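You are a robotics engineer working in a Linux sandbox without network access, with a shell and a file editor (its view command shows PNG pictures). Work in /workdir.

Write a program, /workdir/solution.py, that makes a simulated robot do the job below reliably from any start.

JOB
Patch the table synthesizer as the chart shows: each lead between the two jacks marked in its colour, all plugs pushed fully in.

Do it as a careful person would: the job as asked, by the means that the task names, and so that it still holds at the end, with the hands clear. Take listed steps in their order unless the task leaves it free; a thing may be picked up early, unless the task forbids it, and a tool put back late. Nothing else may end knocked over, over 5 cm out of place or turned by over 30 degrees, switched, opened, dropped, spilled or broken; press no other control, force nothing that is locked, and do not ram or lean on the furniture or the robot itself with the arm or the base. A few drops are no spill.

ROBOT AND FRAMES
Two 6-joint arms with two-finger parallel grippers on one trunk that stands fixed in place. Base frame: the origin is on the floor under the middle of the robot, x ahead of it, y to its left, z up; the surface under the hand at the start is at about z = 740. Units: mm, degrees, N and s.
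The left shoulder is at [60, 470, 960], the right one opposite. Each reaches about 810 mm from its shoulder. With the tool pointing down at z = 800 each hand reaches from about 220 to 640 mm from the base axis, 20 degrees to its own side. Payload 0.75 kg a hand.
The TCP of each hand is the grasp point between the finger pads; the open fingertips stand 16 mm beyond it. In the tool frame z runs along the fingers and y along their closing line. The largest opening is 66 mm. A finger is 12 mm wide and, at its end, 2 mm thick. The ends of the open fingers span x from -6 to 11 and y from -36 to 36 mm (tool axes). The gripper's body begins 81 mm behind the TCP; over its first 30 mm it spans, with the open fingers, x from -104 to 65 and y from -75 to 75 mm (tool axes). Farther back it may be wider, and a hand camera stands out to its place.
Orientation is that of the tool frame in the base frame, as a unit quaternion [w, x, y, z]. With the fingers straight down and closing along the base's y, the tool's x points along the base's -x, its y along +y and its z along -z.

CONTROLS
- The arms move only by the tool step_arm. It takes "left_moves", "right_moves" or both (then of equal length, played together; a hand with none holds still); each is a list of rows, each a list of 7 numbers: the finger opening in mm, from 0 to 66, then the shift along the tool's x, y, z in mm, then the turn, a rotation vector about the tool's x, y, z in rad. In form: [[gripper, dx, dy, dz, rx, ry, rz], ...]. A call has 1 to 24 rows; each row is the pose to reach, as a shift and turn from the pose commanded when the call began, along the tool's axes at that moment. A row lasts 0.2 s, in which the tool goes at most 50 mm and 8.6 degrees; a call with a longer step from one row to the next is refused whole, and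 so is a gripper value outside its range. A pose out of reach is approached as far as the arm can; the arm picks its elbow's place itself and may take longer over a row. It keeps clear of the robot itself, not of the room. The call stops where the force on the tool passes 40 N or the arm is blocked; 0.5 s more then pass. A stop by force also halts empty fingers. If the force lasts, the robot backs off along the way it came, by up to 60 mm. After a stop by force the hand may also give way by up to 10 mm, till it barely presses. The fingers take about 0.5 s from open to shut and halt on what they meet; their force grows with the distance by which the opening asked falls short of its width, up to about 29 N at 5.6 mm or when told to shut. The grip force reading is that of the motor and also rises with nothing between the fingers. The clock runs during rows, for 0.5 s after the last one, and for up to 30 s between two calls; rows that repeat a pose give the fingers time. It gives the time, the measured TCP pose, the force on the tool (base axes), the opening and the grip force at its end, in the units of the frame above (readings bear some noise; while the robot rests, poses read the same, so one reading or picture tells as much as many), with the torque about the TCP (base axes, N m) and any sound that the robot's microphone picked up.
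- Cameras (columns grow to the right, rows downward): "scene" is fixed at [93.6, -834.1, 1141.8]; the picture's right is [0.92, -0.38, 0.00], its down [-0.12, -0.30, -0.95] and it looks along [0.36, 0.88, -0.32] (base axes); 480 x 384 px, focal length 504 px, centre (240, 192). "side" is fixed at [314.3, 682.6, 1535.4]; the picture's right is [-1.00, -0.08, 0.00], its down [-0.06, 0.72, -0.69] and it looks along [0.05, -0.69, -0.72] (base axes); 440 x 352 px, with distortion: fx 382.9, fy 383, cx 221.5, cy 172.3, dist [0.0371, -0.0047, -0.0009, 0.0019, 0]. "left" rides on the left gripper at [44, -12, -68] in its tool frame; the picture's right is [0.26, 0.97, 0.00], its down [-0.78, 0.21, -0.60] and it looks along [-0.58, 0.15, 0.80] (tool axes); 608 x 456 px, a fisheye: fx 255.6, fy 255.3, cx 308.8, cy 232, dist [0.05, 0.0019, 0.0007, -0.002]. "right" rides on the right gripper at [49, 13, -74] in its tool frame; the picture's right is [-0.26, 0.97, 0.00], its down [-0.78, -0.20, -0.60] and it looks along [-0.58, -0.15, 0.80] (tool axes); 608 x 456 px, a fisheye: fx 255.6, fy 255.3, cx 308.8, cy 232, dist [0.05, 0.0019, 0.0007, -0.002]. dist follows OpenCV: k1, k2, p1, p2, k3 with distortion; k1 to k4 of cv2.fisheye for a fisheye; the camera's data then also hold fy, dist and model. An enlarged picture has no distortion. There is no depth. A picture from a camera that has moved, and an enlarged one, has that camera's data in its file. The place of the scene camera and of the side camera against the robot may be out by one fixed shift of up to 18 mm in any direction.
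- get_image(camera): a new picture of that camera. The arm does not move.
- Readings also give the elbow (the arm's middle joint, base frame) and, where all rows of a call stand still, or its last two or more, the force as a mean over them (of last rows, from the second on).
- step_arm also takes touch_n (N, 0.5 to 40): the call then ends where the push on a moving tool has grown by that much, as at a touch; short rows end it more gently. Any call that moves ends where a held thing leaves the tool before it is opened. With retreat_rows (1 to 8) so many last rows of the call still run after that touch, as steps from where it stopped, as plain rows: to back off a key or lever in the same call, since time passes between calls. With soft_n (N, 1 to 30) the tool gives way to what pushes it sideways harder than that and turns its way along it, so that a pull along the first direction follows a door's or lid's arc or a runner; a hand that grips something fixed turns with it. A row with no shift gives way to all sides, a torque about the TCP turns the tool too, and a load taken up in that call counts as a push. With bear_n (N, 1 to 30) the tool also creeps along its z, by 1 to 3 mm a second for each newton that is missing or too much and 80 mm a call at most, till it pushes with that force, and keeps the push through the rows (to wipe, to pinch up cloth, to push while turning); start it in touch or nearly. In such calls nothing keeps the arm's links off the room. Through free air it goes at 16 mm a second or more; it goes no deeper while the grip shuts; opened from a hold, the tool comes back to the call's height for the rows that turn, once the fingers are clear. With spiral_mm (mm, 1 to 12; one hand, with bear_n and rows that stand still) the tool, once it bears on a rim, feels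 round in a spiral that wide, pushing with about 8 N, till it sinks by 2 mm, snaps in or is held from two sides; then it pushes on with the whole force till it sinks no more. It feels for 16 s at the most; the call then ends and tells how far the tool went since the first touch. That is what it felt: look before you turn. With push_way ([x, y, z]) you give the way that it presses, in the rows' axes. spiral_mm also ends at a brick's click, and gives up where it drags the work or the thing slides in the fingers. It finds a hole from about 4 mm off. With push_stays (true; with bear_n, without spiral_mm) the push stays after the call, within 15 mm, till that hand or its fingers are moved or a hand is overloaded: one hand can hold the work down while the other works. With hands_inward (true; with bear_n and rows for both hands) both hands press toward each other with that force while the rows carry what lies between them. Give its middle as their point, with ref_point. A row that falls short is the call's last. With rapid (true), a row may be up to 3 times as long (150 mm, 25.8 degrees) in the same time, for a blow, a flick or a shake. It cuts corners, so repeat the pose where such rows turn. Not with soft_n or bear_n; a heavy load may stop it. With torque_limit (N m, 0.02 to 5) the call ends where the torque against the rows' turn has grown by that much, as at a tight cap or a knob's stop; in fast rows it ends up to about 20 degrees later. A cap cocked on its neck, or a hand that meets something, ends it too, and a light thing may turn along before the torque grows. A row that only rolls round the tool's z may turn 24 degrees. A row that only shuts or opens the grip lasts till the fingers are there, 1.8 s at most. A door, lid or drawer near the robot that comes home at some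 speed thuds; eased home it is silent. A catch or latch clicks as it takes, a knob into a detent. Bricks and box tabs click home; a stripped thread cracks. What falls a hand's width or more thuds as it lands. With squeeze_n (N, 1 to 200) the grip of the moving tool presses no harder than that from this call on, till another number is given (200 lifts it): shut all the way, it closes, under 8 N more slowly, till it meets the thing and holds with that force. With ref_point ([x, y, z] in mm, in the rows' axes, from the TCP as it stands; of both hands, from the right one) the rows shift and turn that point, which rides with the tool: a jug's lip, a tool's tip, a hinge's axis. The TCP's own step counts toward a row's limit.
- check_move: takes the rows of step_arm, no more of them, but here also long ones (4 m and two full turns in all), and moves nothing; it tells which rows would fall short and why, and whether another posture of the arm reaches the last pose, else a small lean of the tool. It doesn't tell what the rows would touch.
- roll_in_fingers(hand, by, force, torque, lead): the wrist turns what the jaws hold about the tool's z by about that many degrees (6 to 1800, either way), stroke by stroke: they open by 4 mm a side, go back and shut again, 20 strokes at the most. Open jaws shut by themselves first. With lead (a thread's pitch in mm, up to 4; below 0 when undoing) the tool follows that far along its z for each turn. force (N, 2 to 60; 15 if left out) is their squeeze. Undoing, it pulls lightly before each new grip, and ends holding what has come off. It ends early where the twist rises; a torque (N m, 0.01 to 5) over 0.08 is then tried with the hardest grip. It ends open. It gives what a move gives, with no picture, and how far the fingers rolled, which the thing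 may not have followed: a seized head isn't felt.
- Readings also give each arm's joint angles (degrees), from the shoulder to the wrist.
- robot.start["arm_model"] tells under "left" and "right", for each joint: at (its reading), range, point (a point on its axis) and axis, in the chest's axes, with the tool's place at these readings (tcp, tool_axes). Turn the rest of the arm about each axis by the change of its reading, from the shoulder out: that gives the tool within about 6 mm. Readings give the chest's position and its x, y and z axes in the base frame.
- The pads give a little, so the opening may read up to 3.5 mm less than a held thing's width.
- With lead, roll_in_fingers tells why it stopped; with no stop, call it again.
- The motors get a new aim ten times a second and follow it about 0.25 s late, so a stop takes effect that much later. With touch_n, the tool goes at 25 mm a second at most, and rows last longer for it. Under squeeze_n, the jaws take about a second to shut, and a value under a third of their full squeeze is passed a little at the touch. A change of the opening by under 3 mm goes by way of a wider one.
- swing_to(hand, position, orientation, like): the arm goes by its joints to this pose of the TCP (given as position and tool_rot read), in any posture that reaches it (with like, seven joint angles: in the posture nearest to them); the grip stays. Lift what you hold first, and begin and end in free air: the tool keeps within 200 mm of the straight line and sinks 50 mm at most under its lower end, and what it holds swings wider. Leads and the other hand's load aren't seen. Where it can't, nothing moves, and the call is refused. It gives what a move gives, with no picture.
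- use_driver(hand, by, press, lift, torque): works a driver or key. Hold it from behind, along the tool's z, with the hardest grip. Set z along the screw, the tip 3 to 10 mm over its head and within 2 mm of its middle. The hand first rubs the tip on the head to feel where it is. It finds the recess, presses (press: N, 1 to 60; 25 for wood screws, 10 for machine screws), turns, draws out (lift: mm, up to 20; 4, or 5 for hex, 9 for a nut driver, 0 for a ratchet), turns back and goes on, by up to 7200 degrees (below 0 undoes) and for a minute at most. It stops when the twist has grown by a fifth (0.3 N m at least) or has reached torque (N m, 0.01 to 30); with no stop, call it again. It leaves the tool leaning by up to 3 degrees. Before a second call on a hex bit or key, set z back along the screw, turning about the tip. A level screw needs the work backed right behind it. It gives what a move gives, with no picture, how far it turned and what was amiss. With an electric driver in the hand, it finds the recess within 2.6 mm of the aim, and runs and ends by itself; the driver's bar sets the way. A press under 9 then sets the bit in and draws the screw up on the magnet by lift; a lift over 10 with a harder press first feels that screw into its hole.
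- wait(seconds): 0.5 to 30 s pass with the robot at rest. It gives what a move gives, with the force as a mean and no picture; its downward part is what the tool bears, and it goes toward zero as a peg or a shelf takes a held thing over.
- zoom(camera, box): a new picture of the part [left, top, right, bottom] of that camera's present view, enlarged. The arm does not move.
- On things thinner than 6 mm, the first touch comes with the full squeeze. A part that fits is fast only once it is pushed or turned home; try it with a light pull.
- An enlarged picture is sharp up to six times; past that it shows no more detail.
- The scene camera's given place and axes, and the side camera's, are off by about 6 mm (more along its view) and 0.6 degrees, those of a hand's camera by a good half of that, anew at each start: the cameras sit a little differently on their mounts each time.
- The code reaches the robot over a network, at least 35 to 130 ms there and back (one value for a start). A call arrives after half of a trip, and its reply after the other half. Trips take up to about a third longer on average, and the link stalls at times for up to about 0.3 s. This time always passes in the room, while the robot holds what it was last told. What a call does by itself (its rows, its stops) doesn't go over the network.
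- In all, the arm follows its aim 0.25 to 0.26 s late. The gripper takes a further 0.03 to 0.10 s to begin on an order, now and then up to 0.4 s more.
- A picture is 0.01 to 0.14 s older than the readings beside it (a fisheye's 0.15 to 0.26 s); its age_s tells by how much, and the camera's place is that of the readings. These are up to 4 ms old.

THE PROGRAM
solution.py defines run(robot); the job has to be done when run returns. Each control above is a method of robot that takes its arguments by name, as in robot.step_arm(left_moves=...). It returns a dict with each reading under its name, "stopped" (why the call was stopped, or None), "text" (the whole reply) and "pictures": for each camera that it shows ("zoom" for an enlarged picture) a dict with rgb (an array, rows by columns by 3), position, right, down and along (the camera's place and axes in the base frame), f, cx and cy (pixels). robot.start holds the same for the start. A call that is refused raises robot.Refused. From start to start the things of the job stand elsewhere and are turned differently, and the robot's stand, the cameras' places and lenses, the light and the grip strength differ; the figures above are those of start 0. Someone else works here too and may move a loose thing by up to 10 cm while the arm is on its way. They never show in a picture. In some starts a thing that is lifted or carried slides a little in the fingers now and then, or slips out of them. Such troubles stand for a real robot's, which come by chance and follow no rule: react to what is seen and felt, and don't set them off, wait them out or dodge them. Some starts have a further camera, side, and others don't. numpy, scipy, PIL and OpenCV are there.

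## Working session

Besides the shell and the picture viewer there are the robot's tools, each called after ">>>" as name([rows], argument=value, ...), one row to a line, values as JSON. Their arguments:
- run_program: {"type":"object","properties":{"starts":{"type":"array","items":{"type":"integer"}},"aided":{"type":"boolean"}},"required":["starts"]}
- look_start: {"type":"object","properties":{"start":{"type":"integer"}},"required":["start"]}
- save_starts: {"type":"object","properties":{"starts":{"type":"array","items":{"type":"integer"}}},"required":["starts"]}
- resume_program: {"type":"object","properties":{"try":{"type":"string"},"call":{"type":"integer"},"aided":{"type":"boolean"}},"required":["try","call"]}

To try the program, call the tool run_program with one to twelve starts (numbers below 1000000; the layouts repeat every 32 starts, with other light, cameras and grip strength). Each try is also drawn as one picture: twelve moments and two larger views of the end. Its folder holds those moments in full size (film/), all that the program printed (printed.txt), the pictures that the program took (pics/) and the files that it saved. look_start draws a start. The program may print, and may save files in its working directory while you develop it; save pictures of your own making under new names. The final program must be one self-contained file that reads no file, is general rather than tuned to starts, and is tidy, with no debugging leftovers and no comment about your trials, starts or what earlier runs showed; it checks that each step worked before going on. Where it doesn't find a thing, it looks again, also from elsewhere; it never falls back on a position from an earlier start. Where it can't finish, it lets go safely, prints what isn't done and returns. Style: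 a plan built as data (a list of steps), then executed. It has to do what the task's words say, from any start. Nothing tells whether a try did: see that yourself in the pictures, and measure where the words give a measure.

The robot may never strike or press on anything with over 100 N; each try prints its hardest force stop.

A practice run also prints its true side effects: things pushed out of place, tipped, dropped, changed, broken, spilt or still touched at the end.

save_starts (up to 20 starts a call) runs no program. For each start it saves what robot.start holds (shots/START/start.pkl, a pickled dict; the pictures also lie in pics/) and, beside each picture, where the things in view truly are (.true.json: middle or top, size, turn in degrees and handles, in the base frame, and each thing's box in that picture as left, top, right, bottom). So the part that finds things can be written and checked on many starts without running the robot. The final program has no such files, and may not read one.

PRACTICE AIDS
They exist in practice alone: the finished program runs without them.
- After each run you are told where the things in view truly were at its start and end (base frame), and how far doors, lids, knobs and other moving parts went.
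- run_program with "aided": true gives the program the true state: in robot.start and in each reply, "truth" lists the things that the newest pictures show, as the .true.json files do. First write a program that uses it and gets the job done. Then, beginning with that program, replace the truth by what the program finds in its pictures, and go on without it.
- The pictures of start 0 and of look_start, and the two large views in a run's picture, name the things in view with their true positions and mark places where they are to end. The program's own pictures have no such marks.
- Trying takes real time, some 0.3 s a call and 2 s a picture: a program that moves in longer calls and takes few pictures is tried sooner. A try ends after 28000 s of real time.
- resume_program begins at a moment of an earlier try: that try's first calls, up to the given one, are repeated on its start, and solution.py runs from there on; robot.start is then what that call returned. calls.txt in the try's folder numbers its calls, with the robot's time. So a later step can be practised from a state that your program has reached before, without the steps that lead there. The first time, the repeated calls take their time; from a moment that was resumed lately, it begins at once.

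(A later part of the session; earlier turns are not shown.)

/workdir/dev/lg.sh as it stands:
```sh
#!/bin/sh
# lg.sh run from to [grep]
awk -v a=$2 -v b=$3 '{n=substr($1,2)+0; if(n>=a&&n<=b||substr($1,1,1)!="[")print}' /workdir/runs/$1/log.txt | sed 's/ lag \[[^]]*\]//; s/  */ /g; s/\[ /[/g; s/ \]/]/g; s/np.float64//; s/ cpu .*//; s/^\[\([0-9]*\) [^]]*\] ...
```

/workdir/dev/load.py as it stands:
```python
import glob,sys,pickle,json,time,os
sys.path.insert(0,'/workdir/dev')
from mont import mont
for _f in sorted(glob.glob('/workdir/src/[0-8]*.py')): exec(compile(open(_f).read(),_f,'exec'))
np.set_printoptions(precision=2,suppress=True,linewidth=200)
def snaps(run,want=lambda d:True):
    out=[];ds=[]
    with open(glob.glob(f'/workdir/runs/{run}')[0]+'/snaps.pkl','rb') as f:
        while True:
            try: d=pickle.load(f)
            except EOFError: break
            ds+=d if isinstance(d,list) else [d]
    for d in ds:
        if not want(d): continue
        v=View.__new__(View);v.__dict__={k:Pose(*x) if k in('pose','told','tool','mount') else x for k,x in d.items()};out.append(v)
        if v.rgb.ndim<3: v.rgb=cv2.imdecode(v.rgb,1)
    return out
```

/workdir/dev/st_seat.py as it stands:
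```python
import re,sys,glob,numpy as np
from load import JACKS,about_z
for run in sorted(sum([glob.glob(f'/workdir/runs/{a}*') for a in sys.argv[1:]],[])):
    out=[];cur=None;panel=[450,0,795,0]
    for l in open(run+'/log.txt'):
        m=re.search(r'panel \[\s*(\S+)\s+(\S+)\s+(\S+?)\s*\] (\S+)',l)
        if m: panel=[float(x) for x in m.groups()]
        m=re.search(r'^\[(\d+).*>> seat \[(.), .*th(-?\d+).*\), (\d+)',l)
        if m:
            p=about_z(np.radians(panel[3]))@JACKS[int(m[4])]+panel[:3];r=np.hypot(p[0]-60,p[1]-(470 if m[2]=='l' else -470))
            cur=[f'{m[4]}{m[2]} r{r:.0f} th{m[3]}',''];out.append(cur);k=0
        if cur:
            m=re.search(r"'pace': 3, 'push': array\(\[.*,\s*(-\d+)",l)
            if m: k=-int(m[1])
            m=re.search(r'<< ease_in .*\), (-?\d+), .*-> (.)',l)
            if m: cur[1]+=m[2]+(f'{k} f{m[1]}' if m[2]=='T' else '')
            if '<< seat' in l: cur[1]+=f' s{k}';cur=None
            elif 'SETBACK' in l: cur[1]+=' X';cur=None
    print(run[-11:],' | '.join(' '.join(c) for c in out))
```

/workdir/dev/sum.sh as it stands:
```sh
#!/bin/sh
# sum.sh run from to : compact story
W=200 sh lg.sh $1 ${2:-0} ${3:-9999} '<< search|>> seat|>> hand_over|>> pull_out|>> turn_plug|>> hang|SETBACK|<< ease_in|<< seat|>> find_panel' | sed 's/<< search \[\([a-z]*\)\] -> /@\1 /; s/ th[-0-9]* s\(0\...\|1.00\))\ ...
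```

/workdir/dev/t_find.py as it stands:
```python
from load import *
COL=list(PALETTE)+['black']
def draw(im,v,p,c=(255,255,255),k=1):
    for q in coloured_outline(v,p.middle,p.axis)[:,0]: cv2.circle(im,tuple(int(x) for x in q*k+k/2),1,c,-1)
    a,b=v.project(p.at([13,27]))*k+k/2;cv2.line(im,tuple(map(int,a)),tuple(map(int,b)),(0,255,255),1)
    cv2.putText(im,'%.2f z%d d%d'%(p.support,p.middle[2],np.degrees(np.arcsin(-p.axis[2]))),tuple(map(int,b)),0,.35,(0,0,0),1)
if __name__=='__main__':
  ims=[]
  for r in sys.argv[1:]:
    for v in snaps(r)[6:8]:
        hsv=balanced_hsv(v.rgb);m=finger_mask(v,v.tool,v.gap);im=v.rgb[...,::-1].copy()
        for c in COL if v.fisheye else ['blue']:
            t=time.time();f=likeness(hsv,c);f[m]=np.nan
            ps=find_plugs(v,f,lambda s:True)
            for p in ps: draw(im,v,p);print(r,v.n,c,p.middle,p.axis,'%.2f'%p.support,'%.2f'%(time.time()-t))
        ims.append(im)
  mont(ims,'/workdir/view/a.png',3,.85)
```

>>> run_program(starts=[3,7,18,22,23,25,26,130])

```text
start 3: the program ran to its end; ended at 889 s after 739 calls; force stops 0; side effects: none; picture: runs/021_start3/film.png
truly, at the start (base frame, mm): red patch lead middle [469.0, -421.0, 743.0]; red plug middle [444.0, -327.0, 746.0], turned 132.0 degrees; red plug middle [482.0, -325.0, 746.0], turned 24.0 degrees; yellow patch lead middle [448.0, 317.0, 743.0]; yellow plug middle [426.0, 223.0, 746.0], turned 35.0 degrees; yellow plug middle [464.0, 222.0, 746.0], turned 126.0 degrees; pink patch lead middle [632.0, 328.0, 743.0]; pink plug middle [604.0, 235.0, 746.0], turned 7.0 degrees; pink plug middle [642.0, 231.0, 746.0], turned 159.0 degrees; green patch lead middle [361.0, -384.0, 743.0]; green plug middle [340.0, -289.0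, 746.0], turned 22.0 degrees; green plug middle [378.0, -288.0, 746.0], turned 170.0 degrees; purple patch lead middle [685.0, -385.0, 743.0]; purple plug middle [635.0, -302.0, 746.0], turned 176.0 degrees; purple plug middle [670.0, -289.0, 746.0], turned 41.0 degrees; blue patch lead middle [335.0, 326.0, 743.0]
truly, at the end (base frame, mm): red patch lead middle [533.0, 75.0, 839.0]; red plug middle [533.0, -9.0, 807.0], turned 36.0 degrees; red plug middle [515.0, 102.0, 807.0], turned 82.0 degrees; yellow patch lead middle [516.0, 9.0, 831.0]; yellow plug middle [484.0, 96.0, 807.0], turned 159.0 degrees; yellow plug middle [542.0, -64.0, 807.0], turned -110.0 degrees; pink patch lead middle [457.0, 63.0, 897.0]; pink plug middle [492.0, 41.0, 807.0], turned -174.0 degrees; pink plug middle [421.0, 86.0, 807.0], turned -1.0 degrees; green patch lead middle [517.0, 26.0, 879.0]; green plug middle [461.0, 36.0, 807.0], turned -7.0 degrees; green plug middle [501.0, -14.0, 807.0], turned 15.0 degrees; purple patch lead middle [493.0, -37.0, 872.0]; purple plug middle [429.0, 31.0, 807.0], turned 29.0 degrees; purple plug middle [519.0, -124.0, 807.0], turned 1.0 degrees; blue patch lead middle [498.0, -76.0, 844.0]
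739 All leads are patched.

start 7: the program ran to its end; ended at 845 s after 695 calls; force stops 0; side effects: none; picture: runs/021_start7/film.png
truly, at the start (base frame, mm): red patch lead middle [409.0, -301.0, 743.0]; red plug middle [394.0, -205.0, 746.0], turned 120.0 degrees; red plug middle [432.0, -207.0, 746.0], turned 20.0 degrees; yellow patch lead middle [407.0, 400.0, 743.0]; yellow plug middle [392.0, 304.0, 746.0], turned 52.0 degrees; yellow plug middle [430.0, 306.0, 746.0], turned 118.0 degrees; pink patch lead middle [601.0, 380.0, 743.0]; pink plug middle [626.0, 286.0, 746.0], turned 41.0 degrees; pink plug middle [660.0, 302.0, 746.0], turned -173.0 degrees; green patch lead middle [335.0, -310.0, 743.0]; green plug middle [317.0, -214.0, 746.0], turned 20.0 degrees; green plug middle [355.0, -215.0, 746.0], turned 168.0 degrees; purple patch lead middle [590.0, -322.0, 743.0]; purple plug middle [569.0, -227.0, 746.0], turned 157.0 degrees; purple plug middle [607.0, -226.0, 746.0], turned 22.0 degrees; blue patch lead middle [334.0, 453.0, 743.0]
truly, at the end (base frame, mm): red patch lead middle [517.0, 158.0, 856.0]; red plug middle [480.0, 93.0, 807.0], turned 26.0 degrees; red plug middle [483.0, 204.0, 807.0], turned 94.0 degrees; yellow patch lead middle [487.0, 123.0, 864.0]; yellow plug middle [479.0, 37.0, 807.0], turned 131.0 degrees; yellow plug middle [451.0, 205.0, 807.0], turned -175.0 degrees; pink patch lead middle [410.0, 167.0, 889.0]; pink plug middle [449.0, 149.0, 807.0], turned -176.0 degrees; pink plug middle [387.0, 207.0, 807.0], turned 13.0 degrees; green patch lead middle [456.0, 136.0, 879.0]; green plug middle [448.0, 94.0, 807.0], turned 30.0 degrees; green plug middle [418.0, 150.0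, 807.0], turned 102.0 degrees; purple patch lead middle [444.0, 77.0, 864.0]; purple plug middle [386.0, 151.0, 807.0], turned 21.0 degrees; purple plug middle [446.0, -18.0, 807.0], turned 4.0 degrees; blue patch lead middle [431.0, 8.0, 838.0]
398 patch blue - the plug lies askew in the fingers
695 All leads are patched.

start 18: the program ran to its end; ended at 839 s after 694 calls; force stops 0; side effects: none; picture: runs/021_start18/film.png
truly, at the start (base frame, mm): red patch lead middle [461.0, -332.0, 743.0]; red plug middle [451.0, -236.0, 746.0], turned 123.0 degrees; red plug middle [489.0, -240.0, 746.0], turned 15.0 degrees; yellow patch lead middle [461.0, 372.0, 743.0]; yellow plug middle [443.0, 277.0, 746.0], turned 50.0 degrees; yellow plug middle [481.0, 277.0, 746.0], turned 116.0 degrees; pink patch lead middle [673.0, 346.0, 743.0]; pink plug middle [642.0, 254.0, 746.0], turned 7.0 degrees; pink plug middle [679.0, 249.0, 746.0], turned 154.0 degrees; green patch lead middle [342.0, -367.0, 743.0]; green plug middle [359.0, -271.0, 746.0], turned 0.0 degrees; green plug middle [394.0, -285.0, 746.0], turned 147.0 degrees; purple patch lead middle [643.0, -341.0, 743.0]; purple plug middle [617.0, -248.0, 746.0], turned 160.0 degrees; purple plug middle [654.0, -245.0, 746.0], turned 25.0 degrees; blue patch lead middle [331.0, 353.0, 743.0]
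truly, at the end (base frame, mm): red patch lead middle [578.0, 104.0, 854.0]; red plug middle [529.0, 151.0, 807.0], turned 18.0 degrees; red plug middle [548.0, 41.0, 807.0], turned 38.0 degrees; yellow patch lead middle [550.0, 69.0, 855.0]; yellow plug middle [497.0, 145.0, 807.0], turned -174.0 degrees; yellow plug middle [557.0, -15.0, 807.0], turned -114.0 degrees; pink patch lead middle [505.0, 146.0, 863.0]; pink plug middle [506.0, 90.0, 807.0], turned -174.0 degrees; pink plug middle [434.0, 134.0, 807.0], turned -4.0 degrees; green patch lead middle [534.0, 72.0, 876.0]; green plug middle [475.0, 85.0, 807.0], turned 12.0 degrees; green plug middle [516.0, 35.0, 807.0], turned 16.0 degrees; purple patch lead middle [506.0, 16.0, 858.0]; purple plug middle [535.0, -75.0, 807.0], turned 1.0 degrees; purple plug middle [444.0, 79.0, 807.0], turned -132.0 degrees; blue patch lead middle [511.0, -57.0, 844.0]
694 All leads are patched.

start 22: the program ran to its end; ended at 781 s after 634 calls; force stops 0; side effects: none; picture: runs/021_start22/film.png
truly, at the start (base frame, mm): red patch lead middle [417.0, -324.0, 743.0]; red plug middle [399.0, -229.0, 746.0], turned 122.0 degrees; red plug middle [437.0, -229.0, 746.0], turned 22.0 degrees; yellow patch lead middle [467.0, 444.0, 746.0]; yellow plug middle [417.0, 367.0, 746.0], turned 42.0 degrees; yellow plug middle [454.0, 353.0, 746.0], turned -79.0 degrees; pink patch lead middle [631.0, 406.0, 743.0]; pink plug middle [590.0, 318.0, 746.0], turned 1.0 degrees; pink plug middle [627.0, 309.0, 746.0], turned 147.0 degrees; green patch lead middle [308.0, -300.0, 743.0]; green plug middle [310.0, -203.0, 746.0], turned 8.0 degrees; green plug middle [347.0, -211.0, 746.0],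 turned 156.0 degrees; purple patch lead middle [605.0, -266.0, 743.0]; purple plug middle [584.0, -171.0, 746.0], turned 157.0 degrees; purple plug middle [622.0, -170.0, 746.0], turned 22.0 degrees; blue patch lead middle [352.0, 405.0, 743.0]
truly, at the end (base frame, mm): red patch lead middle [514.0, 148.0, 853.0]; red plug middle [478.0, 204.0, 807.0], turned 31.0 degrees; red plug middle [469.0, 93.0, 807.0], turned 23.0 degrees; yellow patch lead middle [490.0, 134.0, 863.0]; yellow plug middle [464.0, 37.0, 807.0], turned -54.0 degrees; yellow plug middle [446.0, 207.0, 807.0], turned 5.0 degrees; pink patch lead middle [416.0, 185.0, 897.0]; pink plug middle [441.0, 151.0, 807.0], turned 169.0 degrees; pink plug middle [382.0, 213.0, 807.0], turned 9.0 degrees; green patch lead middle [469.0, 133.0, 863.0]; green plug middle [410.0, 154.0, 807.0], turned -1.0 degrees; green plug middle [437.0, 96.0, 807.0], turned 32.0 degrees; purple patch lead middle [423.0, 79.0, 858.0]; purple plug middle [427.0, -16.0, 807.0], turned 0.0 degrees; purple plug middle [378.0, 157.0, 807.0], turned -133.0 degrees; blue patch lead middle [445.0, 58.0, 861.0]
634 All leads are patched.

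start 23: the program ran to its end; ended at 813 s after 638 calls; force stops 0; side effects: none; picture: runs/021_start23/film.png
truly, at the start (base frame, mm): red patch lead middle [479.0, -324.0, 743.0]; red plug middle [449.0, -232.0, 746.0], turned 134.0 degrees; red plug middle [487.0, -228.0, 746.0], turned 26.0 degrees; yellow patch lead middle [449.0, 377.0, 743.0]; yellow plug middle [424.0, 284.0, 746.0], turned 46.0 degrees; yellow plug middle [462.0, 281.0, 746.0], turned 112.0 degrees; pink patch lead middle [698.0, 360.0, 743.0]; pink plug middle [641.0, 281.0, 746.0], turned -10.0 degrees; pink plug middle [675.0, 265.0, 746.0], turned 137.0 degrees; green patch lead middle [391.0, -332.0, 743.0]; green plug middle [368.0, -238.0, 746.0], turned 23.0 degrees; green plug middle [406.0, -237.0, 746.0], turned 171.0 degrees; purple patch lead middle [687.0, -299.0, 743.0]; purple plug middle [645.0, -212.0, 746.0], turned 170.0 degrees; purple plug middle [681.0, -203.0, 746.0], turned 35.0 degrees; blue patch lead middle [331.0, 239.0, 743.0]
truly, at the end (base frame, mm): red patch lead middle [568.0, 113.0, 852.0]; red plug middle [540.0, 47.0, 807.0], turned 12.0 degrees; red plug middle [532.0, 159.0, 807.0], turned 91.0 degrees; yellow patch lead middle [547.0, 78.0, 861.0]; yellow plug middle [544.0, -8.0, 807.0], turned 152.0 degrees; yellow plug middle [500.0, 156.0, 807.0], turned 160.0 degrees; pink patch lead middle [491.0, 145.0, 890.0]; pink plug middle [504.0, 101.0, 807.0], turned -179.0 degrees; pink plug middle [436.0, 152.0, 807.0], turned 2.0 degrees; green patch lead middle [497.0, 84.0, 845.0]; green plug middle [508.0, 45.0, 807.0], turned 26.0 degrees; green plug middle [472.0, 99.0, 807.0], turned 52.0 degrees;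 purple patch lead middle [494.0, 27.0, 865.0]; purple plug middle [515.0, -67.0, 807.0], turned 8.0 degrees; purple plug middle [440.0, 96.0, 807.0], turned -153.0 degrees; blue patch lead middle [489.0, -46.0, 838.0]
638 All leads are patched.

start 25: the program ran to its end; ended at 845 s after 650 calls; force stops 0; side effects: none; picture: runs/021_start25/film.png
truly, at the start (base frame, mm): red patch lead middle [425.0, -257.0, 743.0]; red plug middle [395.0, -165.0, 746.0], turned 135.0 degrees; red plug middle [433.0, -161.0, 746.0], turned 27.0 degrees; yellow patch lead middle [390.0, 408.0, 743.0]; yellow plug middle [396.0, 314.0, 746.0], turned 55.0 degrees; yellow plug middle [427.0, 318.0, 746.0], turned 128.0 degrees; pink patch lead middle [541.0, 445.0, 743.0]; pink plug middle [541.0, 347.0, 746.0], turned 30.0 degrees; pink plug middle [578.0, 355.0, 746.0], turned 167.0 degrees; green patch lead middle [343.0, -327.0, 743.0]; green plug middle [309.0, -236.0, 746.0], turned 31.0 degrees; green plug middle [346.0, -230.0, 746.0], turned 178.0 degrees; purple patch lead middle [614.0, -319.0, 744.0]; purple plug middle [608.0, -226.0, 746.0], turned -173.0 degrees; purple plug middle [630.0, -227.0, 748.0], turned -155.0 degrees; blue patch lead middle [282.0, 454.0, 744.0]
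truly, at the end (base frame, mm): red patch lead middle [503.0, 162.0, 849.0]; red plug middle [459.0, 214.0, 807.0], turned 26.0 degrees; red plug middle [466.0, 102.0, 807.0], turned 47.0 degrees; yellow patch lead middle [475.0, 134.0, 858.0]; yellow plug middle [470.0, 46.0, 807.0], turned 136.0 degrees; yellow plug middle [427.0, 212.0, 807.0], turned 164.0 degrees; pink patch lead middle [433.0, 202.0, 881.0]; pink plug middle [364.0, 208.0, 807.0], turned -172.0 degrees; pink plug middle [431.0, 156.0, 807.0], turned 164.0 degrees; green patch lead middle [457.0, 143.0, 870.0]; green plug middle [399.0, 154.0, 807.0], turned 6.0 degrees; green plug middle [434.0, 100.0, 807.0], turned 28.0 degrees; purple patch lead middle [419.0, 77.0, 874.0]; purple plug middle [441.0, -12.0, 807.0], turned -172.0 degrees; purple plug middle [367.0, 152.0, 807.0], turned -144.0 degrees; blue patch lead middle [434.0, 33.0, 837.0]
650 All leads are patched.

start 26: the program ran to its end; ended at 780 s after 644 calls; force stops 0; side effects: none; picture: runs/021_start26/film.png
truly, at the start (base frame, mm): red patch lead middle [417.0, -302.0, 743.0]; red plug middle [402.0, -206.0, 746.0], turned 126.0 degrees; red plug middle [439.0, -208.0, 746.0], turned 18.0 degrees; yellow patch lead middle [378.0, 436.0, 743.0]; yellow plug middle [372.0, 339.0, 746.0], turned 76.0 degrees; yellow plug middle [409.0, 344.0, 746.0], turned 106.0 degrees; pink patch lead middle [535.0, 380.0, 743.0]; pink plug middle [558.0, 284.0, 746.0], turned 35.0 degrees; pink plug middle [592.0, 304.0, 746.0], turned 136.0 degrees; green patch lead middle [299.0, -326.0, 743.0]; green plug middle [305.0, -229.0, 746.0], turned 6.0 degrees; green plug middle [342.0, -239.0,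 746.0], turned 154.0 degrees; purple patch lead middle [633.0, -255.0, 743.0]; purple plug middle [571.0, -180.0, 746.0], turned -176.0 degrees; purple plug middle [605.0, -162.0, 746.0], turned 49.0 degrees; blue patch lead middle [311.0, 358.0, 743.0]
truly, at the end (base frame, mm): red patch lead middle [515.0, 138.0, 841.0]; red plug middle [485.0, 70.0, 807.0], turned 2.0 degrees; red plug middle [485.0, 182.0, 807.0], turned 89.0 degrees; yellow patch lead middle [453.0, 65.0, 836.0]; yellow plug middle [453.0, 182.0, 807.0], turned 166.0 degrees; yellow plug middle [485.0, 14.0, 807.0], turned -73.0 degrees; pink patch lead middle [467.0, 179.0, 856.0]; pink plug middle [389.0, 182.0, 807.0], turned -170.0 degrees; pink plug middle [453.0, 126.0, 808.0], turned 161.0 degrees; green patch lead middle [457.0, 107.0, 882.0]; green plug middle [453.0, 70.0, 807.0], turned 0.0 degrees; green plug middle [421.0, 126.0, 807.0], turned 69.0 degrees; purple patch lead middle [448.0, 54.0, 867.0]; purple plug middle [389.0, 126.0, 807.0], turned -5.0 degrees; purple plug middle [452.0, -42.0, 807.0], turned 4.0 degrees; blue patch lead middle [449.0, -7.0, 835.0]
644 All leads are patched.

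start 130: the program ran to its end; ended at 1542 s after 1200 calls; force stops 2, the hardest at 44 N; side effects: none; picture: runs/021_start130/film.png
truly, at the start (base frame, mm): red patch lead middle [494.0, -340.0, 743.0]; red plug middle [444.0, -259.0, 746.0], turned 140.0 degrees; red plug middle [479.0, -243.0, 746.0], turned 46.0 degrees; yellow patch lead middle [457.0, 396.0, 743.0]; yellow plug middle [447.0, 300.0, 746.0], turned 54.0 degrees; yellow plug middle [484.0, 303.0, 746.0], turned 121.0 degrees; pink patch lead middle [650.0, 288.0, 743.0]; pink plug middle [629.0, 194.0, 746.0], turned 13.0 degrees; pink plug middle [666.0, 192.0, 746.0], turned 160.0 degrees; green patch lead middle [388.0, -327.0, 743.0]; green plug middle [364.0, -233.0, 746.0], turned 24.0 degrees; green plug middle [402.0, -231.0, 746.0], turned 172.0 degrees; purple patch lead middle [668.0, -315.0, 743.0]; purple plug middle [616.0, -233.0, 746.0], turned 177.0 degrees; purple plug middle [652.0, -219.0, 746.0], turned 42.0 degrees; blue patch lead middle [362.0, 337.0, 743.0]
truly, at the end (base frame, mm): red patch lead middle [423.0, 43.0, 844.0]; red plug middle [454.0, -27.0, 807.0], turned 35.0 degrees; red plug middle [408.0, 75.0, 807.0], turned 113.0 degrees; yellow patch lead middle [434.0, -59.0, 837.0]; yellow plug middle [447.0, -139.0, 824.0], turned 24.0 degrees; yellow plug middle [379.0, 62.0, 809.0], turned -169.0 degrees; pink patch lead middle [358.0, -18.0, 864.0]; pink plug middle [402.0, 11.0, 807.0], turned -162.0 degrees; pink plug middle [320.0, 35.0, 807.0], turned 14.0 degrees; green patch lead middle [386.0, -43.0, 872.0]; green plug middle [425.0, -40.0, 807.0], turned 14.0 degrees; green plug middle [372.0, -2.0, 807.0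], turned 97.0 degrees; purple patch lead middle [544.0, -318.0, 743.0]; purple plug middle [552.0, -254.0, 746.0], turned -72.0 degrees; purple plug middle [530.0, -287.0, 747.0], turned -59.0 degrees; blue patch lead middle [436.0, -127.0, 838.0]
161 patch black - the plug is not where it was seen
185 patch black - the plug is not where it was seen
243 patch black - the plug is stuck
270 patch black - the plug is not where it was seen
792 patch purple - the plug would not snap home
816 patch purple - the right hand was stopped on its way
833 patch purple - the fingers stand 3.2 mm apart, which is not a plug
869 patch purple - no plug shows between the fingers
930 patch black - the plug is not where it was seen
990 patch black - the lead could not be lifted
1035 patch black - the plug is not where it was seen
1065 patch black - the plug is out of reach
1076 patch orange - the plugs could not be inspected
1085 patch purple - the right hand was stopped on its way
1188 patch purple - the plug would not snap home
1200 Not patched: purple, black
```

```bash
cd /workdir/dev; sh sum.sh 021_start130 | cut -c1-220; grep "bearings True" ../runs/021_start130/log.txt | sed 's/^\[\([0-9]*\).*panel/\1/' | awk 'BEGIN{p=999}{y=$NF; if((y-p)^2>1){print; p=y}}'; python3 st_seat.py 021 | sed 's/ r[0-9]* th[0-9]*//g; s/ f-*[0-9]*//g'; for r in ../runs/021*; do grep -B1 "<< order" $r/log.txt | head -2 | sed 's/.*} \({(.*\|set()\)/\1/; s/.*<< order.*-> //; s/ cpu.*//' | tr -d "'" | tr '\n' ' ' | cut -c1-250; done
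```

```text
0 FINDPANEL 19 FINDPANEL
47 @black [l, [97 247 -48] [0.18 -0.98 -0.11] 0.82 turn 62 RELAY hang T 78 pull7r hang 95 seat20r th41 T OK
152 @black [r, [-47 -68 23] [-0.03 -0.51 -0.86] 0.58 161 SETBACK patch black - the plug is not where it was seen
182 @black [l, [-47 69 23] [-0.02 0.51 -0.86] 0.56 185 SETBACK patch black - the plug is not where it was seen
231 @black None 231 pull20r 243 SETBACK patch black - the plug is stuck
267 @black [r, [-47 133 26] [-0.02 0.3 -0.95] 0.62 270 SETBACK patch black - the plug is not where it was seen
276 @orange [r, [83 -288 -48] [0.19 0.98 0.06] 0.91 turn hang 296 seat21r th40 T OK
312 @orange [r, [63 -246 -44] [-0.57 -0.72 -0.38] 0.89 turn 334 seat15r th42 T OK
351 @red [r, [-27 -267 -47] [-0.18 0.97 0.13] 0.74 turn hang 371 seat8r th48 T OK
387 @red [r, [100 -192 -31] [0.13 -0.46 -0.88] 0.83 397 RELAY T 409 pull1l 420 seat0l th42 T OK
435 @yellow [l, [62 293 -43] [0.01 -0.92 -0.4] 0.84 turn hang 456 seat1l th40 T OK
472 @yellow [l, [26 246 -44] [-0.71 0.59 -0.39] 0.91 turn 487 seat12l th39 T OK
505 @pink [l, [197 173 -48] [-0.08 -0.99 -0.08] 0.92 turn hang 525 seat5l th37 T OK
542 @pink [l, [39 208 -33] [-0.38 0.5 -0.77] 0.95 550 seat3l th36 T OK
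568 @green [r, [-105 -232 -47] [0.06 0.98 -0.17] 0.93 turn hang 588 seat9r th39 T OK
603 @green [r, [63 -192 -31] [0.13 -0.47 -0.87] 0.89 turn 619 seat6r th39 T OK
636 @blue [l, [-73 243 -47] [0.07 -0.98 -0.19] 0.92 turn hang 656 seat11l th40 T OK
672 @blue [l, [34 215 -35] [0.12 0.7 -0.7] 0.94 681 seat16l th43 T T OK
718 @purple [r, [145 -255 -48] [-0.28 0.96 0.07] 0.90 turn hang 738 seat17r th41 T T T 792 SETBACK patch purple - the plug would not snap home
807 @purple [r, [-27 -195 -48] [-0.99 0.15 -0.06] 0.87 turn 816 SETBACK patch purple - the right hand was stopped on its way
825 @purple [r, [-7.3 -215 -48] [-0.26 0.96 -0.05] 0.83 833 SETBACK patch purple - the fingers stand 3.2 mm apart, which is not a plug
847 @purple [r, [-6.5 -220 -48] [-0.18 0.98 -0.11] 0.69 turn hang 869 SETBACK patch purple - no plug shows between the fingers
918 @black [l, [45 83 7.] [0.33 0.04 -0.94] 0.62 930 SETBACK patch black - the plug is not where it was seen
963 @black [r, [59 -30 15] [0.13 -0.84 -0.52] 0.67 turn turn hang 990 SETBACK patch black - the lead could not be lifted
1026 @black [r, [-49 -161 25] [-0.04 -0.35 -0.93] 0.75 1035 SETBACK patch black - the plug is not where it was seen
1050 @black [r, [-32 -223 -0.2] [-0.2 0.35 -0.92] 0.64 1065 SETBACK patch black - the plug is out of reach 1076 SETBACK patch orange - the plugs could not be inspected
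1082 @purple [r, [26 -254 -47] [0.99 0.1 -0.14] 0.85 1085 SETBACK patch purple - the right hand was stopped on its way
1093 @purple [r, [63 -320 -48] [-0.23 0.97 -0.1] 0.84 turn 1103 FINDPANEL turn 1114 FINDPANEL hang 1129 seat17r th43 T 1149 FINDPANEL T T 1188 SETBACK patch purple - the plug would not snap home 
3 [432.6  -7.3 795.5] 2.77
22 [445.6   0.1 795.4] 4.71
1105 [390.4 -65.5 795.6] 23.97
21_start130 20r T2 s10 | 21r T2 s10 | 15r T2 s10 | 8r T2 s10 | 0l T2 s10 | 1l T2 s10 | 12l T3 s10 | 5l T3 s10 | 3l T2 s10 | 9r T2 s10 | 6r T2 s10 | 11l T2 s10 | 16l T3T2 s10 | 17r T3T2T8 X | 17r T5T8T5 X
021_start18 8r T3 s10 | 0l T2 s10 | 1l T2 s10 | 12l T3 s15 | 5l T3 s10 | 3l T2 s10 | 9r FT2 s10 | 6r T5 s10 | 11l T2 s10 | 16r T2 s10 | 17r T2 s10 | 7r T2 s10 | 20r T5 s10 | 19r T2 s10 | 21r T3 s10 | 15r T3 s10
021_start22 8r T3 s10 | 0l T2 s10 | 1l T2 s10 | 12l T3 s10 | 5l T3 s10 | 3l T2 s10 | 9r T2 s10 | 6r T2 s10 | 11l T3 s10 | 16l T2 s10 | 17r T3 s10 | 7r T2 s10 | 20r T2 s10 | 19r T5 s10 | 21r T2 s10 | 15r T3 s10
021_start23 8r T3 s10 | 0l T2 s10 | 1l T2 s10 | 12l T2 s10 | 5l T2 s10 | 3l T2 s10 | 9r T2 s10 | 6r T2 s10 | 11l T2 s10 | 16l T2 s10 | 17r T2 s10 | 7r T2 s10 | 20r T2 s10 | 19r T2 s10 | 21r T2 s10 | 15r T3 s10
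021_start25 8r T2 s10 | 0l T2 s10 | 1l T2 s10 | 12l T2 s10 | 5l T2 s10 | 3l T2 s10 | 9r T2 s10 | 6r T2 s10 | 11l T3 s10 | 16l T2 s10 | 17r T3 s10 | 7r T2 s10 | 20r T5 s10 | 19r T2 s10 | 21r T2 s15 | 15r T2 s10
021_start26 8r T5 s10 | 0l T2 s10 | 1l T3 s10 | 12l T2 s10 | 5l T2 s10 | 3l T2 s10 | 9r FFT2 s10 | 6r T2 s10 | 11l T3 s10 | 16l T2 s10 | 17r T2 s10 | 7r T2 s10 | 20r T2 s10 | 19r T2 s10 | 21r T2 s10 | 15r T2 s10
/021_start3 8r T2 s10 | 0r T2 s10 | 1l T2 s10 | 12l FFFFT7T2 s10 | 5l FFT2 s10 | 3l T3 s15 | 9r T2 s10 | 6r T2 s10 | 11l FT2 s10 | 16r T2 s10 | 17r T2 s10 | 7r T3 s10 | 20r T2 s10 | 19r T3 s10 | 21r T2 s10 | 15r T2 s10
/021_start7 8r T2 s10 | 0l T2 s10 | 1l T3 s10 | 12l T2 s10 | 5l T3 s10 | 3l T3 s10 | 9r T2 s10 | 6r T2 s10 | 11l T2 s10 | 16l T5 s10 | 17r T2 s10 | 7r T3 s10 | 20r T2 s10 | 19r T2 s10 | 21r T2 s10 | 15r T2T2 s10
{(red, orange)} [black, orange, red, yellow, pink, green, blue, purple] 
set() [red, yellow, pink, green, blue, purple, black, orange] 
{(black, yellow)} [red, yellow, pink, green, blue, purple, black, orange] 
set() [red, yellow, pink, green, blue, purple, black, orange] 
set() [red, yellow, pink, green, blue, purple, black, orange] 
set() [red, yellow, pink, green, blue, purple, black, orange] 
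set() [red, yellow, pink, green, blue, purple, black, orange] 
set() [red, yellow, pink, green, blue, purple, black, orange] 
```

View /workdir/runs/021_start130/film.png

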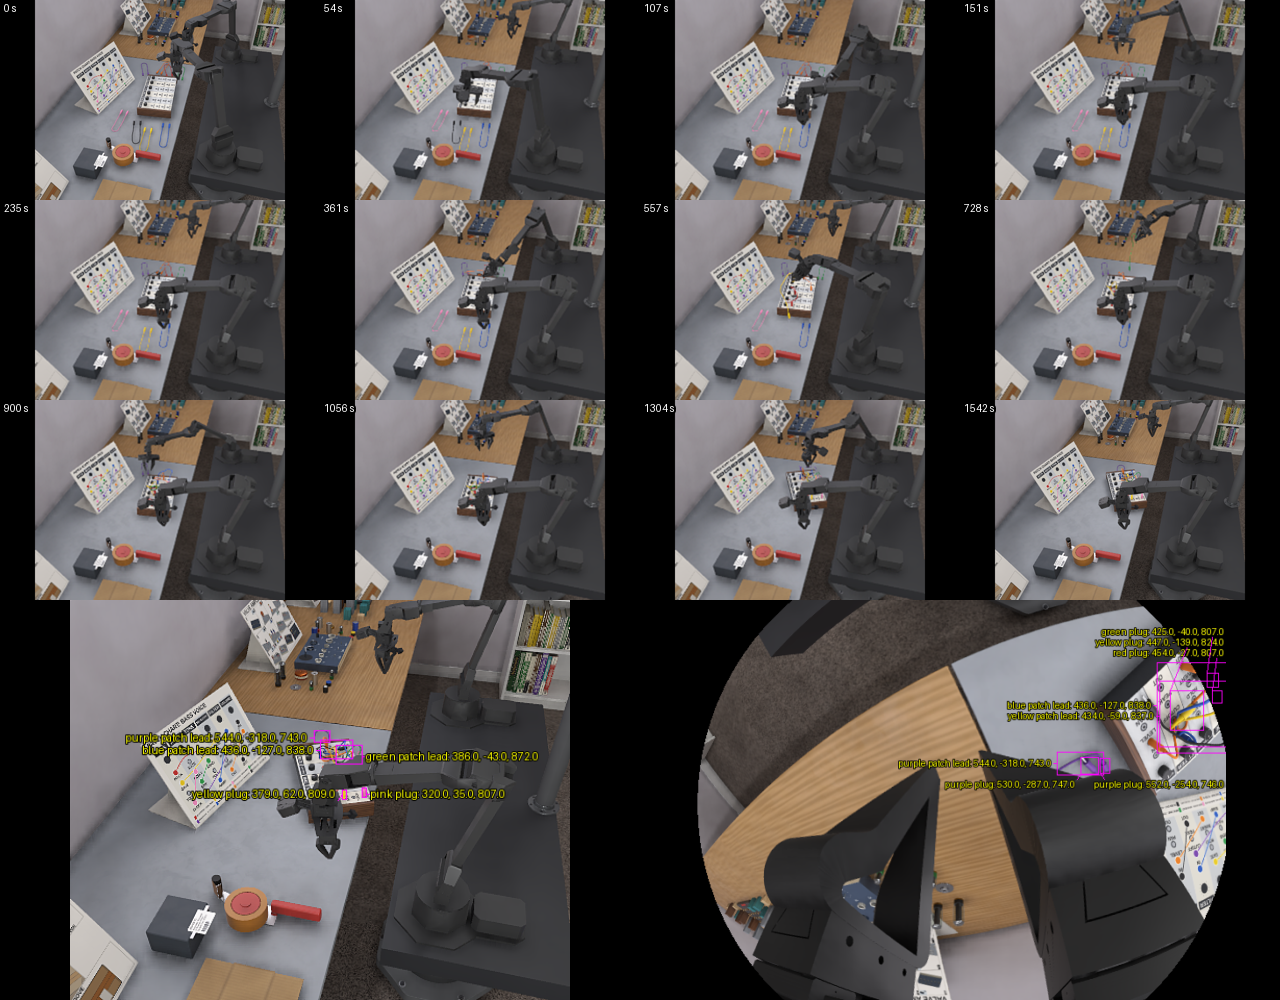

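```bash
cd /workdir/dev; f(){ W=175 sh lg.sh $1 $2 $3 | grep -v "<< grasp" | sed 's/strain 0.0//; s/array//'; echo; }; f 021_start130 108 122; f 021_start130 231 248;  python3 show.py 021_start130 108-122
```

```text
108 >> plug_in [black]
108 >> search [black]
109 r move [35.5 -289.8 141.8] err [-0.5 -0.1 -0.9] [0.4 -0.1 0.3] F [1.2, 0.2, 1.2] gap 66.1 0.1  {'rest': 1, 'opening': 66}
111 << close_up [r, [69.3 -277.61 -49.5], black] -> [[Plug([69.5 -275.1 -48.1] [-0.55 -0.83 -0.11] th-102 s0.42)], ,]
112 << close_up [r, [-53.38 -176.34 -49.5], black] -> [[], ,]
113 << close_up [r, [-62.31 -175.75 -49.5], black] -> [[], ,]
114 << close_up [r, [-16.38 -177.39 -49.5], black] -> [[], ,]
116 r move [34.1 -230.4 138.] err [0.2 -0.5 -1.2] [0.1 0.3 0.1] F [0.9, 0.8, 2.3] gap 66.1 0.0  {'rest': 1, 'opening': 66}
118 << close_up [r, [7.77 -176.51 -49.5], black] -> [[], ,]
119 << close_up [r, [-18.71 -174.73 -49.5], black] -> [[], ,]
120 << close_up [r, [-26.75 -174.22 -49.5], black] -> [[], ,]
121 << close_up [r, [114.62 -174.3 -49.5], black] -> [[], ,]
122 r move [-89.5 -208.4 141.9] err [-0.2 0.8 -1.6] [-0.1 -0. 0.2] F [0.3, 0.3, 1.7] gap 66.1 0.1  {'rest': 1, 'opening': 66}

231 << close_up [r, [-45.37 -175.66 -49.5], black] -> [[], ,]
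231 << search [black] -> None
231 >> pull_out [r, 20]
233 r move [39.3 -155.2 37.6] err [-1.2 1.6 -1.7] [-0.2 -0.1 0.2] F [-2.9, -2.1, 0.9] gap 20.9 0.1  {'rest': 1, 'opening': 21}
234 r bearings True [1.2 -0.9 0.4] [-0.09 -0.07 0.02] (0.5, 1.5) panel [447.4 2.8 795.6] 4.93
235 r move [49.8 -136.6 13.3] err [0.1 -0.3 0.9] [0. -0.2 0.1] F [-3.3, -2.7, 1.8] gap 20.9 0.1  {'pace': 8, 'push': ([0., 0., 0.])}
236 r move [49.6 -135.3 13.2] err [0. 0. 0.] [0. 0. 0.] F [-7.0, -4.5, 2.4] gap 10.3 33.2  {'opening': 0, 'squeeze_n': 200}
237 r move [49.1 -136.1 13.6] err [-0.4 -0.7 -5.5] [-0.5 0.5 0.] F [4.0, 4.9, -11.5] gap 10.4 33.4  {'pace': 3, 'push': ([0., 0., 2.]), 'squeeze_n': 200}
238 r move [48.9 -136. 13.9] err [-0.6 -0.6 -5.7] [-0.5 0.4 0.2] F [7.1, 4.1, -12.8] gap 10.4 32.8  {'pace': 3, 'push': ([0., 0., 6.]), 'squeeze_n': 200}
239 r move [49.3 -135.8 14.9] err [-0.2 -0.4 -5.] [-0.4 0.3 0.] F [3.7, 2.1, -12.2] gap 10.4 33.1  {'pace': 3, 'push': ([0., 0., 10.]), 'squeeze_n': 200}
240 r move [49.4 -135.8 15.4] err [-0.1 -0.4 -5.5] [-0.4 0.5 -0.1] F [3.1, 1.5, -14.4] gap 10.4 32.5  {'pace': 3, 'push': ([0., 0., 14.]), 'squeeze_n': 200}
241 r move [49.6 -135.7 16.1] err [0.1 -0.3 -5.3] [-0.5 0.7 -0.4] F [1.8, 1.5, -14.8] gap 10.4 33.5  {'pace': 3, 'push': ([0., 0., 18.]), 'squeeze_n': 200}
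242 r move [50.3 -134.8 18.8] err [0.8 0.5 -3.2] [-0.1 0.6 0.2] F [-1.4, -1.3, -12.6] gap 10.4 33.3  {'pace': 3, 'push': ([0., 0., 22.]), 'squeeze_n': 200}
243 r move [50.3 -134.3 19.6] err [0.8 1. -5.2] [0.2 0.7 0.] F [0.7, -1.4, -14.0] gap 10.4 32.9  {'pace': 3, 'push': ([0., 0., 22.]), 'squeeze_n': 200}
243 SETBACK patch black - the plug is stuck
244 >> recover [black]
245 TEXT heard: pop
245 r move [51.3 -134.3 28.5] err [1. -0.1 2.9] [-0. -0.2 0.1] F [-0.2, 0.2, -3.1] gap 10.4 33.1  {'pace': 3, 'push': ([0., 0., 2.]), 'squeeze_n': 200}
246 r move [51.5 -133.6 38.7] err [1.2 0.6 4.2] [0.2 -0.4 -0.1] F [3.2, 1.6, -2.6] gap 10.4 32.6  {'pace': 3, 'push': ([0., 0., 2.]), 'squeeze_n': 200}
247 r move [51.6 -134.2 60.9] err [1.2 -0. 1.2] [0.2 -0.3 -0.2] F [0.2, -0.9, -3.3] gap 10.4 33.1  {'pace': 15}
247 << draw_up [r] -> None
248 r move [-0.2 -240.3 120.8] err [-0.2 -0.4 0.8] [0.2 0.1 0.2] F [5.1, 2.2, -0.8] gap 10.3 33.2  {'pace': 32}
```

View /workdir/view/a.png

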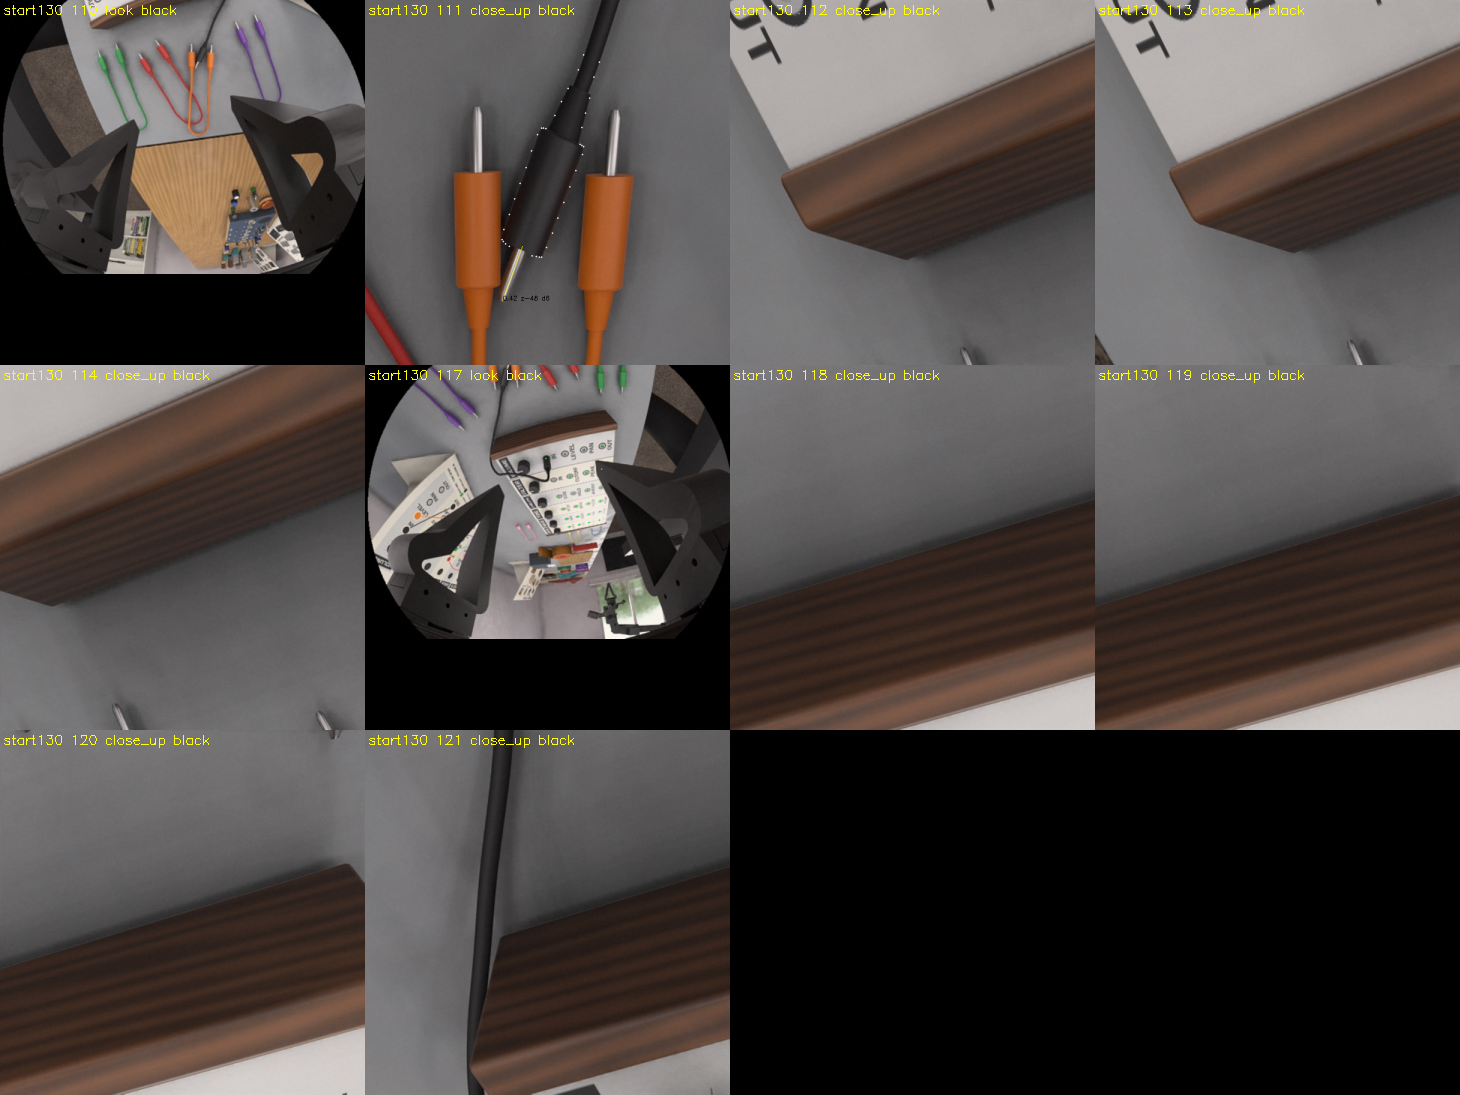

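```bash
cd /workdir/dev; f(){ W=150 sh lg.sh $1 $2 $3 "$4" | grep -v "<< grasp\|close_up" | sed 's/strain 0.0//; s/array//; s/ \[[-0-9. ]*\] F / F /'; echo; }; f 021_start130 738 792 "push.*-(10|15|21)\]|held_plug"; f 021_start130 811 818; f 021_start130 868 869;  f 021_start130 988 1000; f 021_start130 1083 1086; python3 show.py 021_start130 742-743 761 779 869; grep -c . ../runs/021_start130/log.txt; grep "TEXT.*pop" ../runs/021_start130/log.txt | cut -c1-60
```

```text
738 << held_plug [r, Plug([6.1 -0.1 7.5] [0.65 0. 0.76] th40 s0.60)] -> Plug([5.6 -0.4 9.3] [0.65 -0.01 0.76] th41 s0.55)
743 << held_plug [r, Plug([5.6 -0.4 9.3] [0.65 -0.01 0.76] th41 s0.55)] -> Plug([6.2 -0.1 7.5] [0.65 -0. 0.76] th40 s0.63)
748 r move [20.2 -82.8 15.7] err [-0.5 0.7 3.2] F [-6.1, -3.1, 16.2] gap 10.6 33.1  {'pace': 3, 'push': ([0, 0, -10])}
749 r move [20.6 -82.8 15.2] err [-0.2 0.7 2.7] F [-1.5, -0.6, 17.9] gap 10.6 32.9  {'pace': 3, 'push': ([0, 0, -15])}
755 << held_plug [r, Plug([5.6 -0.4 9.3] [0.65 -0.01 0.76] th41 s0.55)] -> Plug([5.7 -0.3 8.6] [0.68 0. 0.73] th43 s0.53)
760 << held_plug [r, Plug([5.7 -0.3 8.6] [0.68 0. 0.73] th43 s0.53)] -> Plug([6. -0.1 7.3] [0.68 -0. 0.73] th43 s0.42)
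764 r move [21.2 -82.8 16.4] err [0.5 0.5 4.] F [-4.0, -4.0, 17.5] gap 10.6 32.4  {'pace': 3, 'push': ([0, 0, -10])}
765 r move [21.3 -82.9 15.6] err [0.5 0.4 3.2] F [-4.9, -3.2, 20.0] gap 10.6 32.5  {'pace': 3, 'push': ([0, 0, -15])}
771 << held_plug [r, Plug([5.7 -0.3 8.6] [0.68 0. 0.73] th43 s0.53)] -> Plug([6.1 -0.1 7.1] [0.69 -0.01 0.72] th44 s0.59)
776 << held_plug [r, Plug([6.1 -0.1 7.1] [0.69 -0.01 0.72] th44 s0.59)] -> Plug([6.5 0. 6.4] [0.62 -0.02 0.78] th39 s0.56)
784 r move [23. -83.3 18.7] err [1.3 0.1 7.] F [-1.5, -3.6, 17.4] gap 10.6 32.8  {'pace': 3, 'push': ([0, 0, -10])}
785 r move [24.1 -82.9 18.4] err [2.4 0.5 6.6] F [-1.2, -3.9, 17.9] gap 10.6 33.5  {'pace': 3, 'push': ([3, 3, -15])}
786 r move [23.1 -83.4 17.7] err [1.4 0. 6.] F [3.1, 0.0, 19.3] gap 10.6 33.3  {'pace': 3, 'push': ([-3, -3, -15])}
787 r move [22.8 -83.4 17.] err [1.2 0. 5.3] F [2.9, -0.8, 25.2] gap 10.6 33.5  {'pace': 3, 'push': ([0, 0, -21])}
792 << held_plug [r, Plug([6.1 -0.1 7.1] [0.69 -0.01 0.72] th44 s0.59)] -> Plug([4.8 -0.2 6.5] [0.68 -0.01 0.73] th43 s0.56)

811 r move [-28.9 -206.9 -33.2] err [-0.4 -0.4 -0.4] F [-3.6, -0.4, 1.5] gap 21.1 0.1  {'opening': 21, 'pace': 12}
812 r move [-26.3 -195.6 -43.9] err [1.3 -0.7 2.7] F [-6.2, -4.9, 6.8] gap 20.9 0.1  {'pace': 8, 'push': ([0., 0., 0.])
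813 r move [-26.1 -195.4 -43.9] err [1.5 -0.5 2.6] F [2.4, -3.6, 7.9] gap 20.9 0.0  {'pace': 8, 'push': ([-1.29, 0.74, 
814 r move [-26.9 -195.1 -45.3] err [0. 0. 0.] F [1.5, -0.5, 7.1] gap 9.7 33.0  {'opening': 0, 'squeeze_n': 200}
815 r move [-26.8 -200.2 -12.1] err [0.6 1.3 0.6] F [3.0, 1.4, -2.8] gap 9.7 33.1  {'pace': 20}
815 << pick [r, Plug([-27.6 -195. -48.7] [-0.99 0.15 -0.06] th-94 s0.87), purple] -> 89.2
815 >> turn_plug [r, None]
815 << ledge [r, None] -> [[-32. -180. 3.], 90]
816 TEXT stopped in row 15 (right hand): the held thing left the tool; the commanded pose is now the measured one
816 r move [-30.6 -193.4 114.6] err [1.8 -1. 11.5] F [1.5, 0.0, 1.5] gap 0.0 25.5  {'rest': 1, 'pace': 32}
816 SETBACK patch purple - the right hand was stopped on its way
817 >> recover [purple]
818 r move [-30.9 -193.4 114.4] err [-0.3 -0.1 -0.2] F [1.3, 0.7, 0.8] gap 0.0 25.8  {'push': ([0., 0., 0.])}

868 r move [19.5 -241.1 129.8] err [-0.4 -1.1 -0.2] F [0.5, -0.2, 1.0] gap 10.6 33.1  {'pace': 30}
868 << hang_out [r, 20.0, -240.0] -> None
869 SETBACK patch purple - no plug shows between the fingers

988 r move [-92.4 -2.9 118.9] err [-0.1 -1.5 -1.] F [2.4, 5.2, -1.4] gap 10.1 32.6  {'pace': 30}
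989 r move [-111.5 1.1 244.5] err [-0.2 2.9 -25.4] F [4.8, 7.9, -13.6] gap 10.3 33.5  {'pace': 30}
990 TEXT stops so far: 1 | stopped in row 5 (right hand): the arm was blocked; the commanded pose is now the measured one
990 r move [-108.4 -65.5 184.9] err [3.7 176. -84.6] F [0.3, -0.1, -3.9] gap 10.3 33.2  {'pace': 30}
990 SETBACK patch black - the lead could not be lifted
991 >> recover [black]
992 r move [-107.7 -62. 191.8] err [0.7 3.4 0.9] F [1.1, 4.1, -7.3] gap 10.3 33.2  {'pace': 3, 'push': ([0., 0., 2.]), '
993 r move [-108.3 -60.7 196.4] err [0.1 4.6 -1.3] F [2.6, 7.9, -7.3] gap 10.3 33.5  {'pace': 3, 'push': ([0., 0., 2.]),
994 r move [-108.3 -59.8 199.5] err [0.2 5.6 -2.9] F [2.9, 6.7, -9.8] gap 10.3 33.2  {'pace': 3, 'push': ([0., 0., 2.]), 
995 r move [-109.8 -60.5 211.3] err [-1.3 5.1 -13.5] F [5.0, 10.6, -13.5] gap 10.3 33.1  {'pace': 15}
995 << draw_up [r] -> None
996 r move [-20.6 -195.5 118.1] err [-20.4 44.3 -1.9] F [-11.9, 18.5, -6.5] gap 10.3 33.2  {'pace': 32}
997 TEXT stops so far: 2, the hardest at 40 N | stopped in row 11 (right hand): the force on the tool passed its limit at 40 N (the readings are from 
997 r move [1.8 -204.8 6.2] err [1.2 34.6 36.7] F [-1.6, 7.8, 3.8] gap 10.8 33.7  {'pace': 15, 'push': ([0., 0., 0.])}
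998 r move [-0.8 -199.7 6.6] err [-2.6 5. 0.5] F [-0.9, 4.9, -0.4] gap 10.6 33.1  {'push': ([0., 0., 0.])}
999 r move [-0. -200.3 7.2] err [0. 0. 0.] F [-2.2, 3.8, 0.5] gap 21.2 1.6  {'opening': 21}
1000 r move [-25.7 -198.4 120.4] err [-5.5 7.6 -4.3] F [-2.3, 5.1, -4.4] gap 21.8 3.1  {'pace': 25}

1083 r move [37.7 -248. 8.9] err [3.7 3.6 25.1] F [-7.2, -5.4, 34.4] gap 31.0 0.0  {'rest': 1, 'opening': 32}
1084 << sight [r, Plug([26.6 -254.8 -47.7] [0.99 0.1 -0.14] th98 s0.85), purple] -> Plug([25.6 -254.3 -53.] [0.99 0.08 -0.08] th95 s0.79)
1085 TEXT stops so far: 3, the hardest at 44 N | stopped in row 5 (right hand): the force on the tool passed its limit at 44 N (the readings are from 
1085 r move [33. -249.6 7.2] err [8.3 4.5 28.4] F [2.0, 0.0, 2.6] gap 31.9 0.1  {'rest': 1, 'opening': 32}
1085 SETBACK patch purple - the right hand was stopped on its way
1086 >> recover [purple]

1791
[245 282.8 582]    TEXT heard: pop
[972 1221.1 2867]    TEXT heard: pop
```

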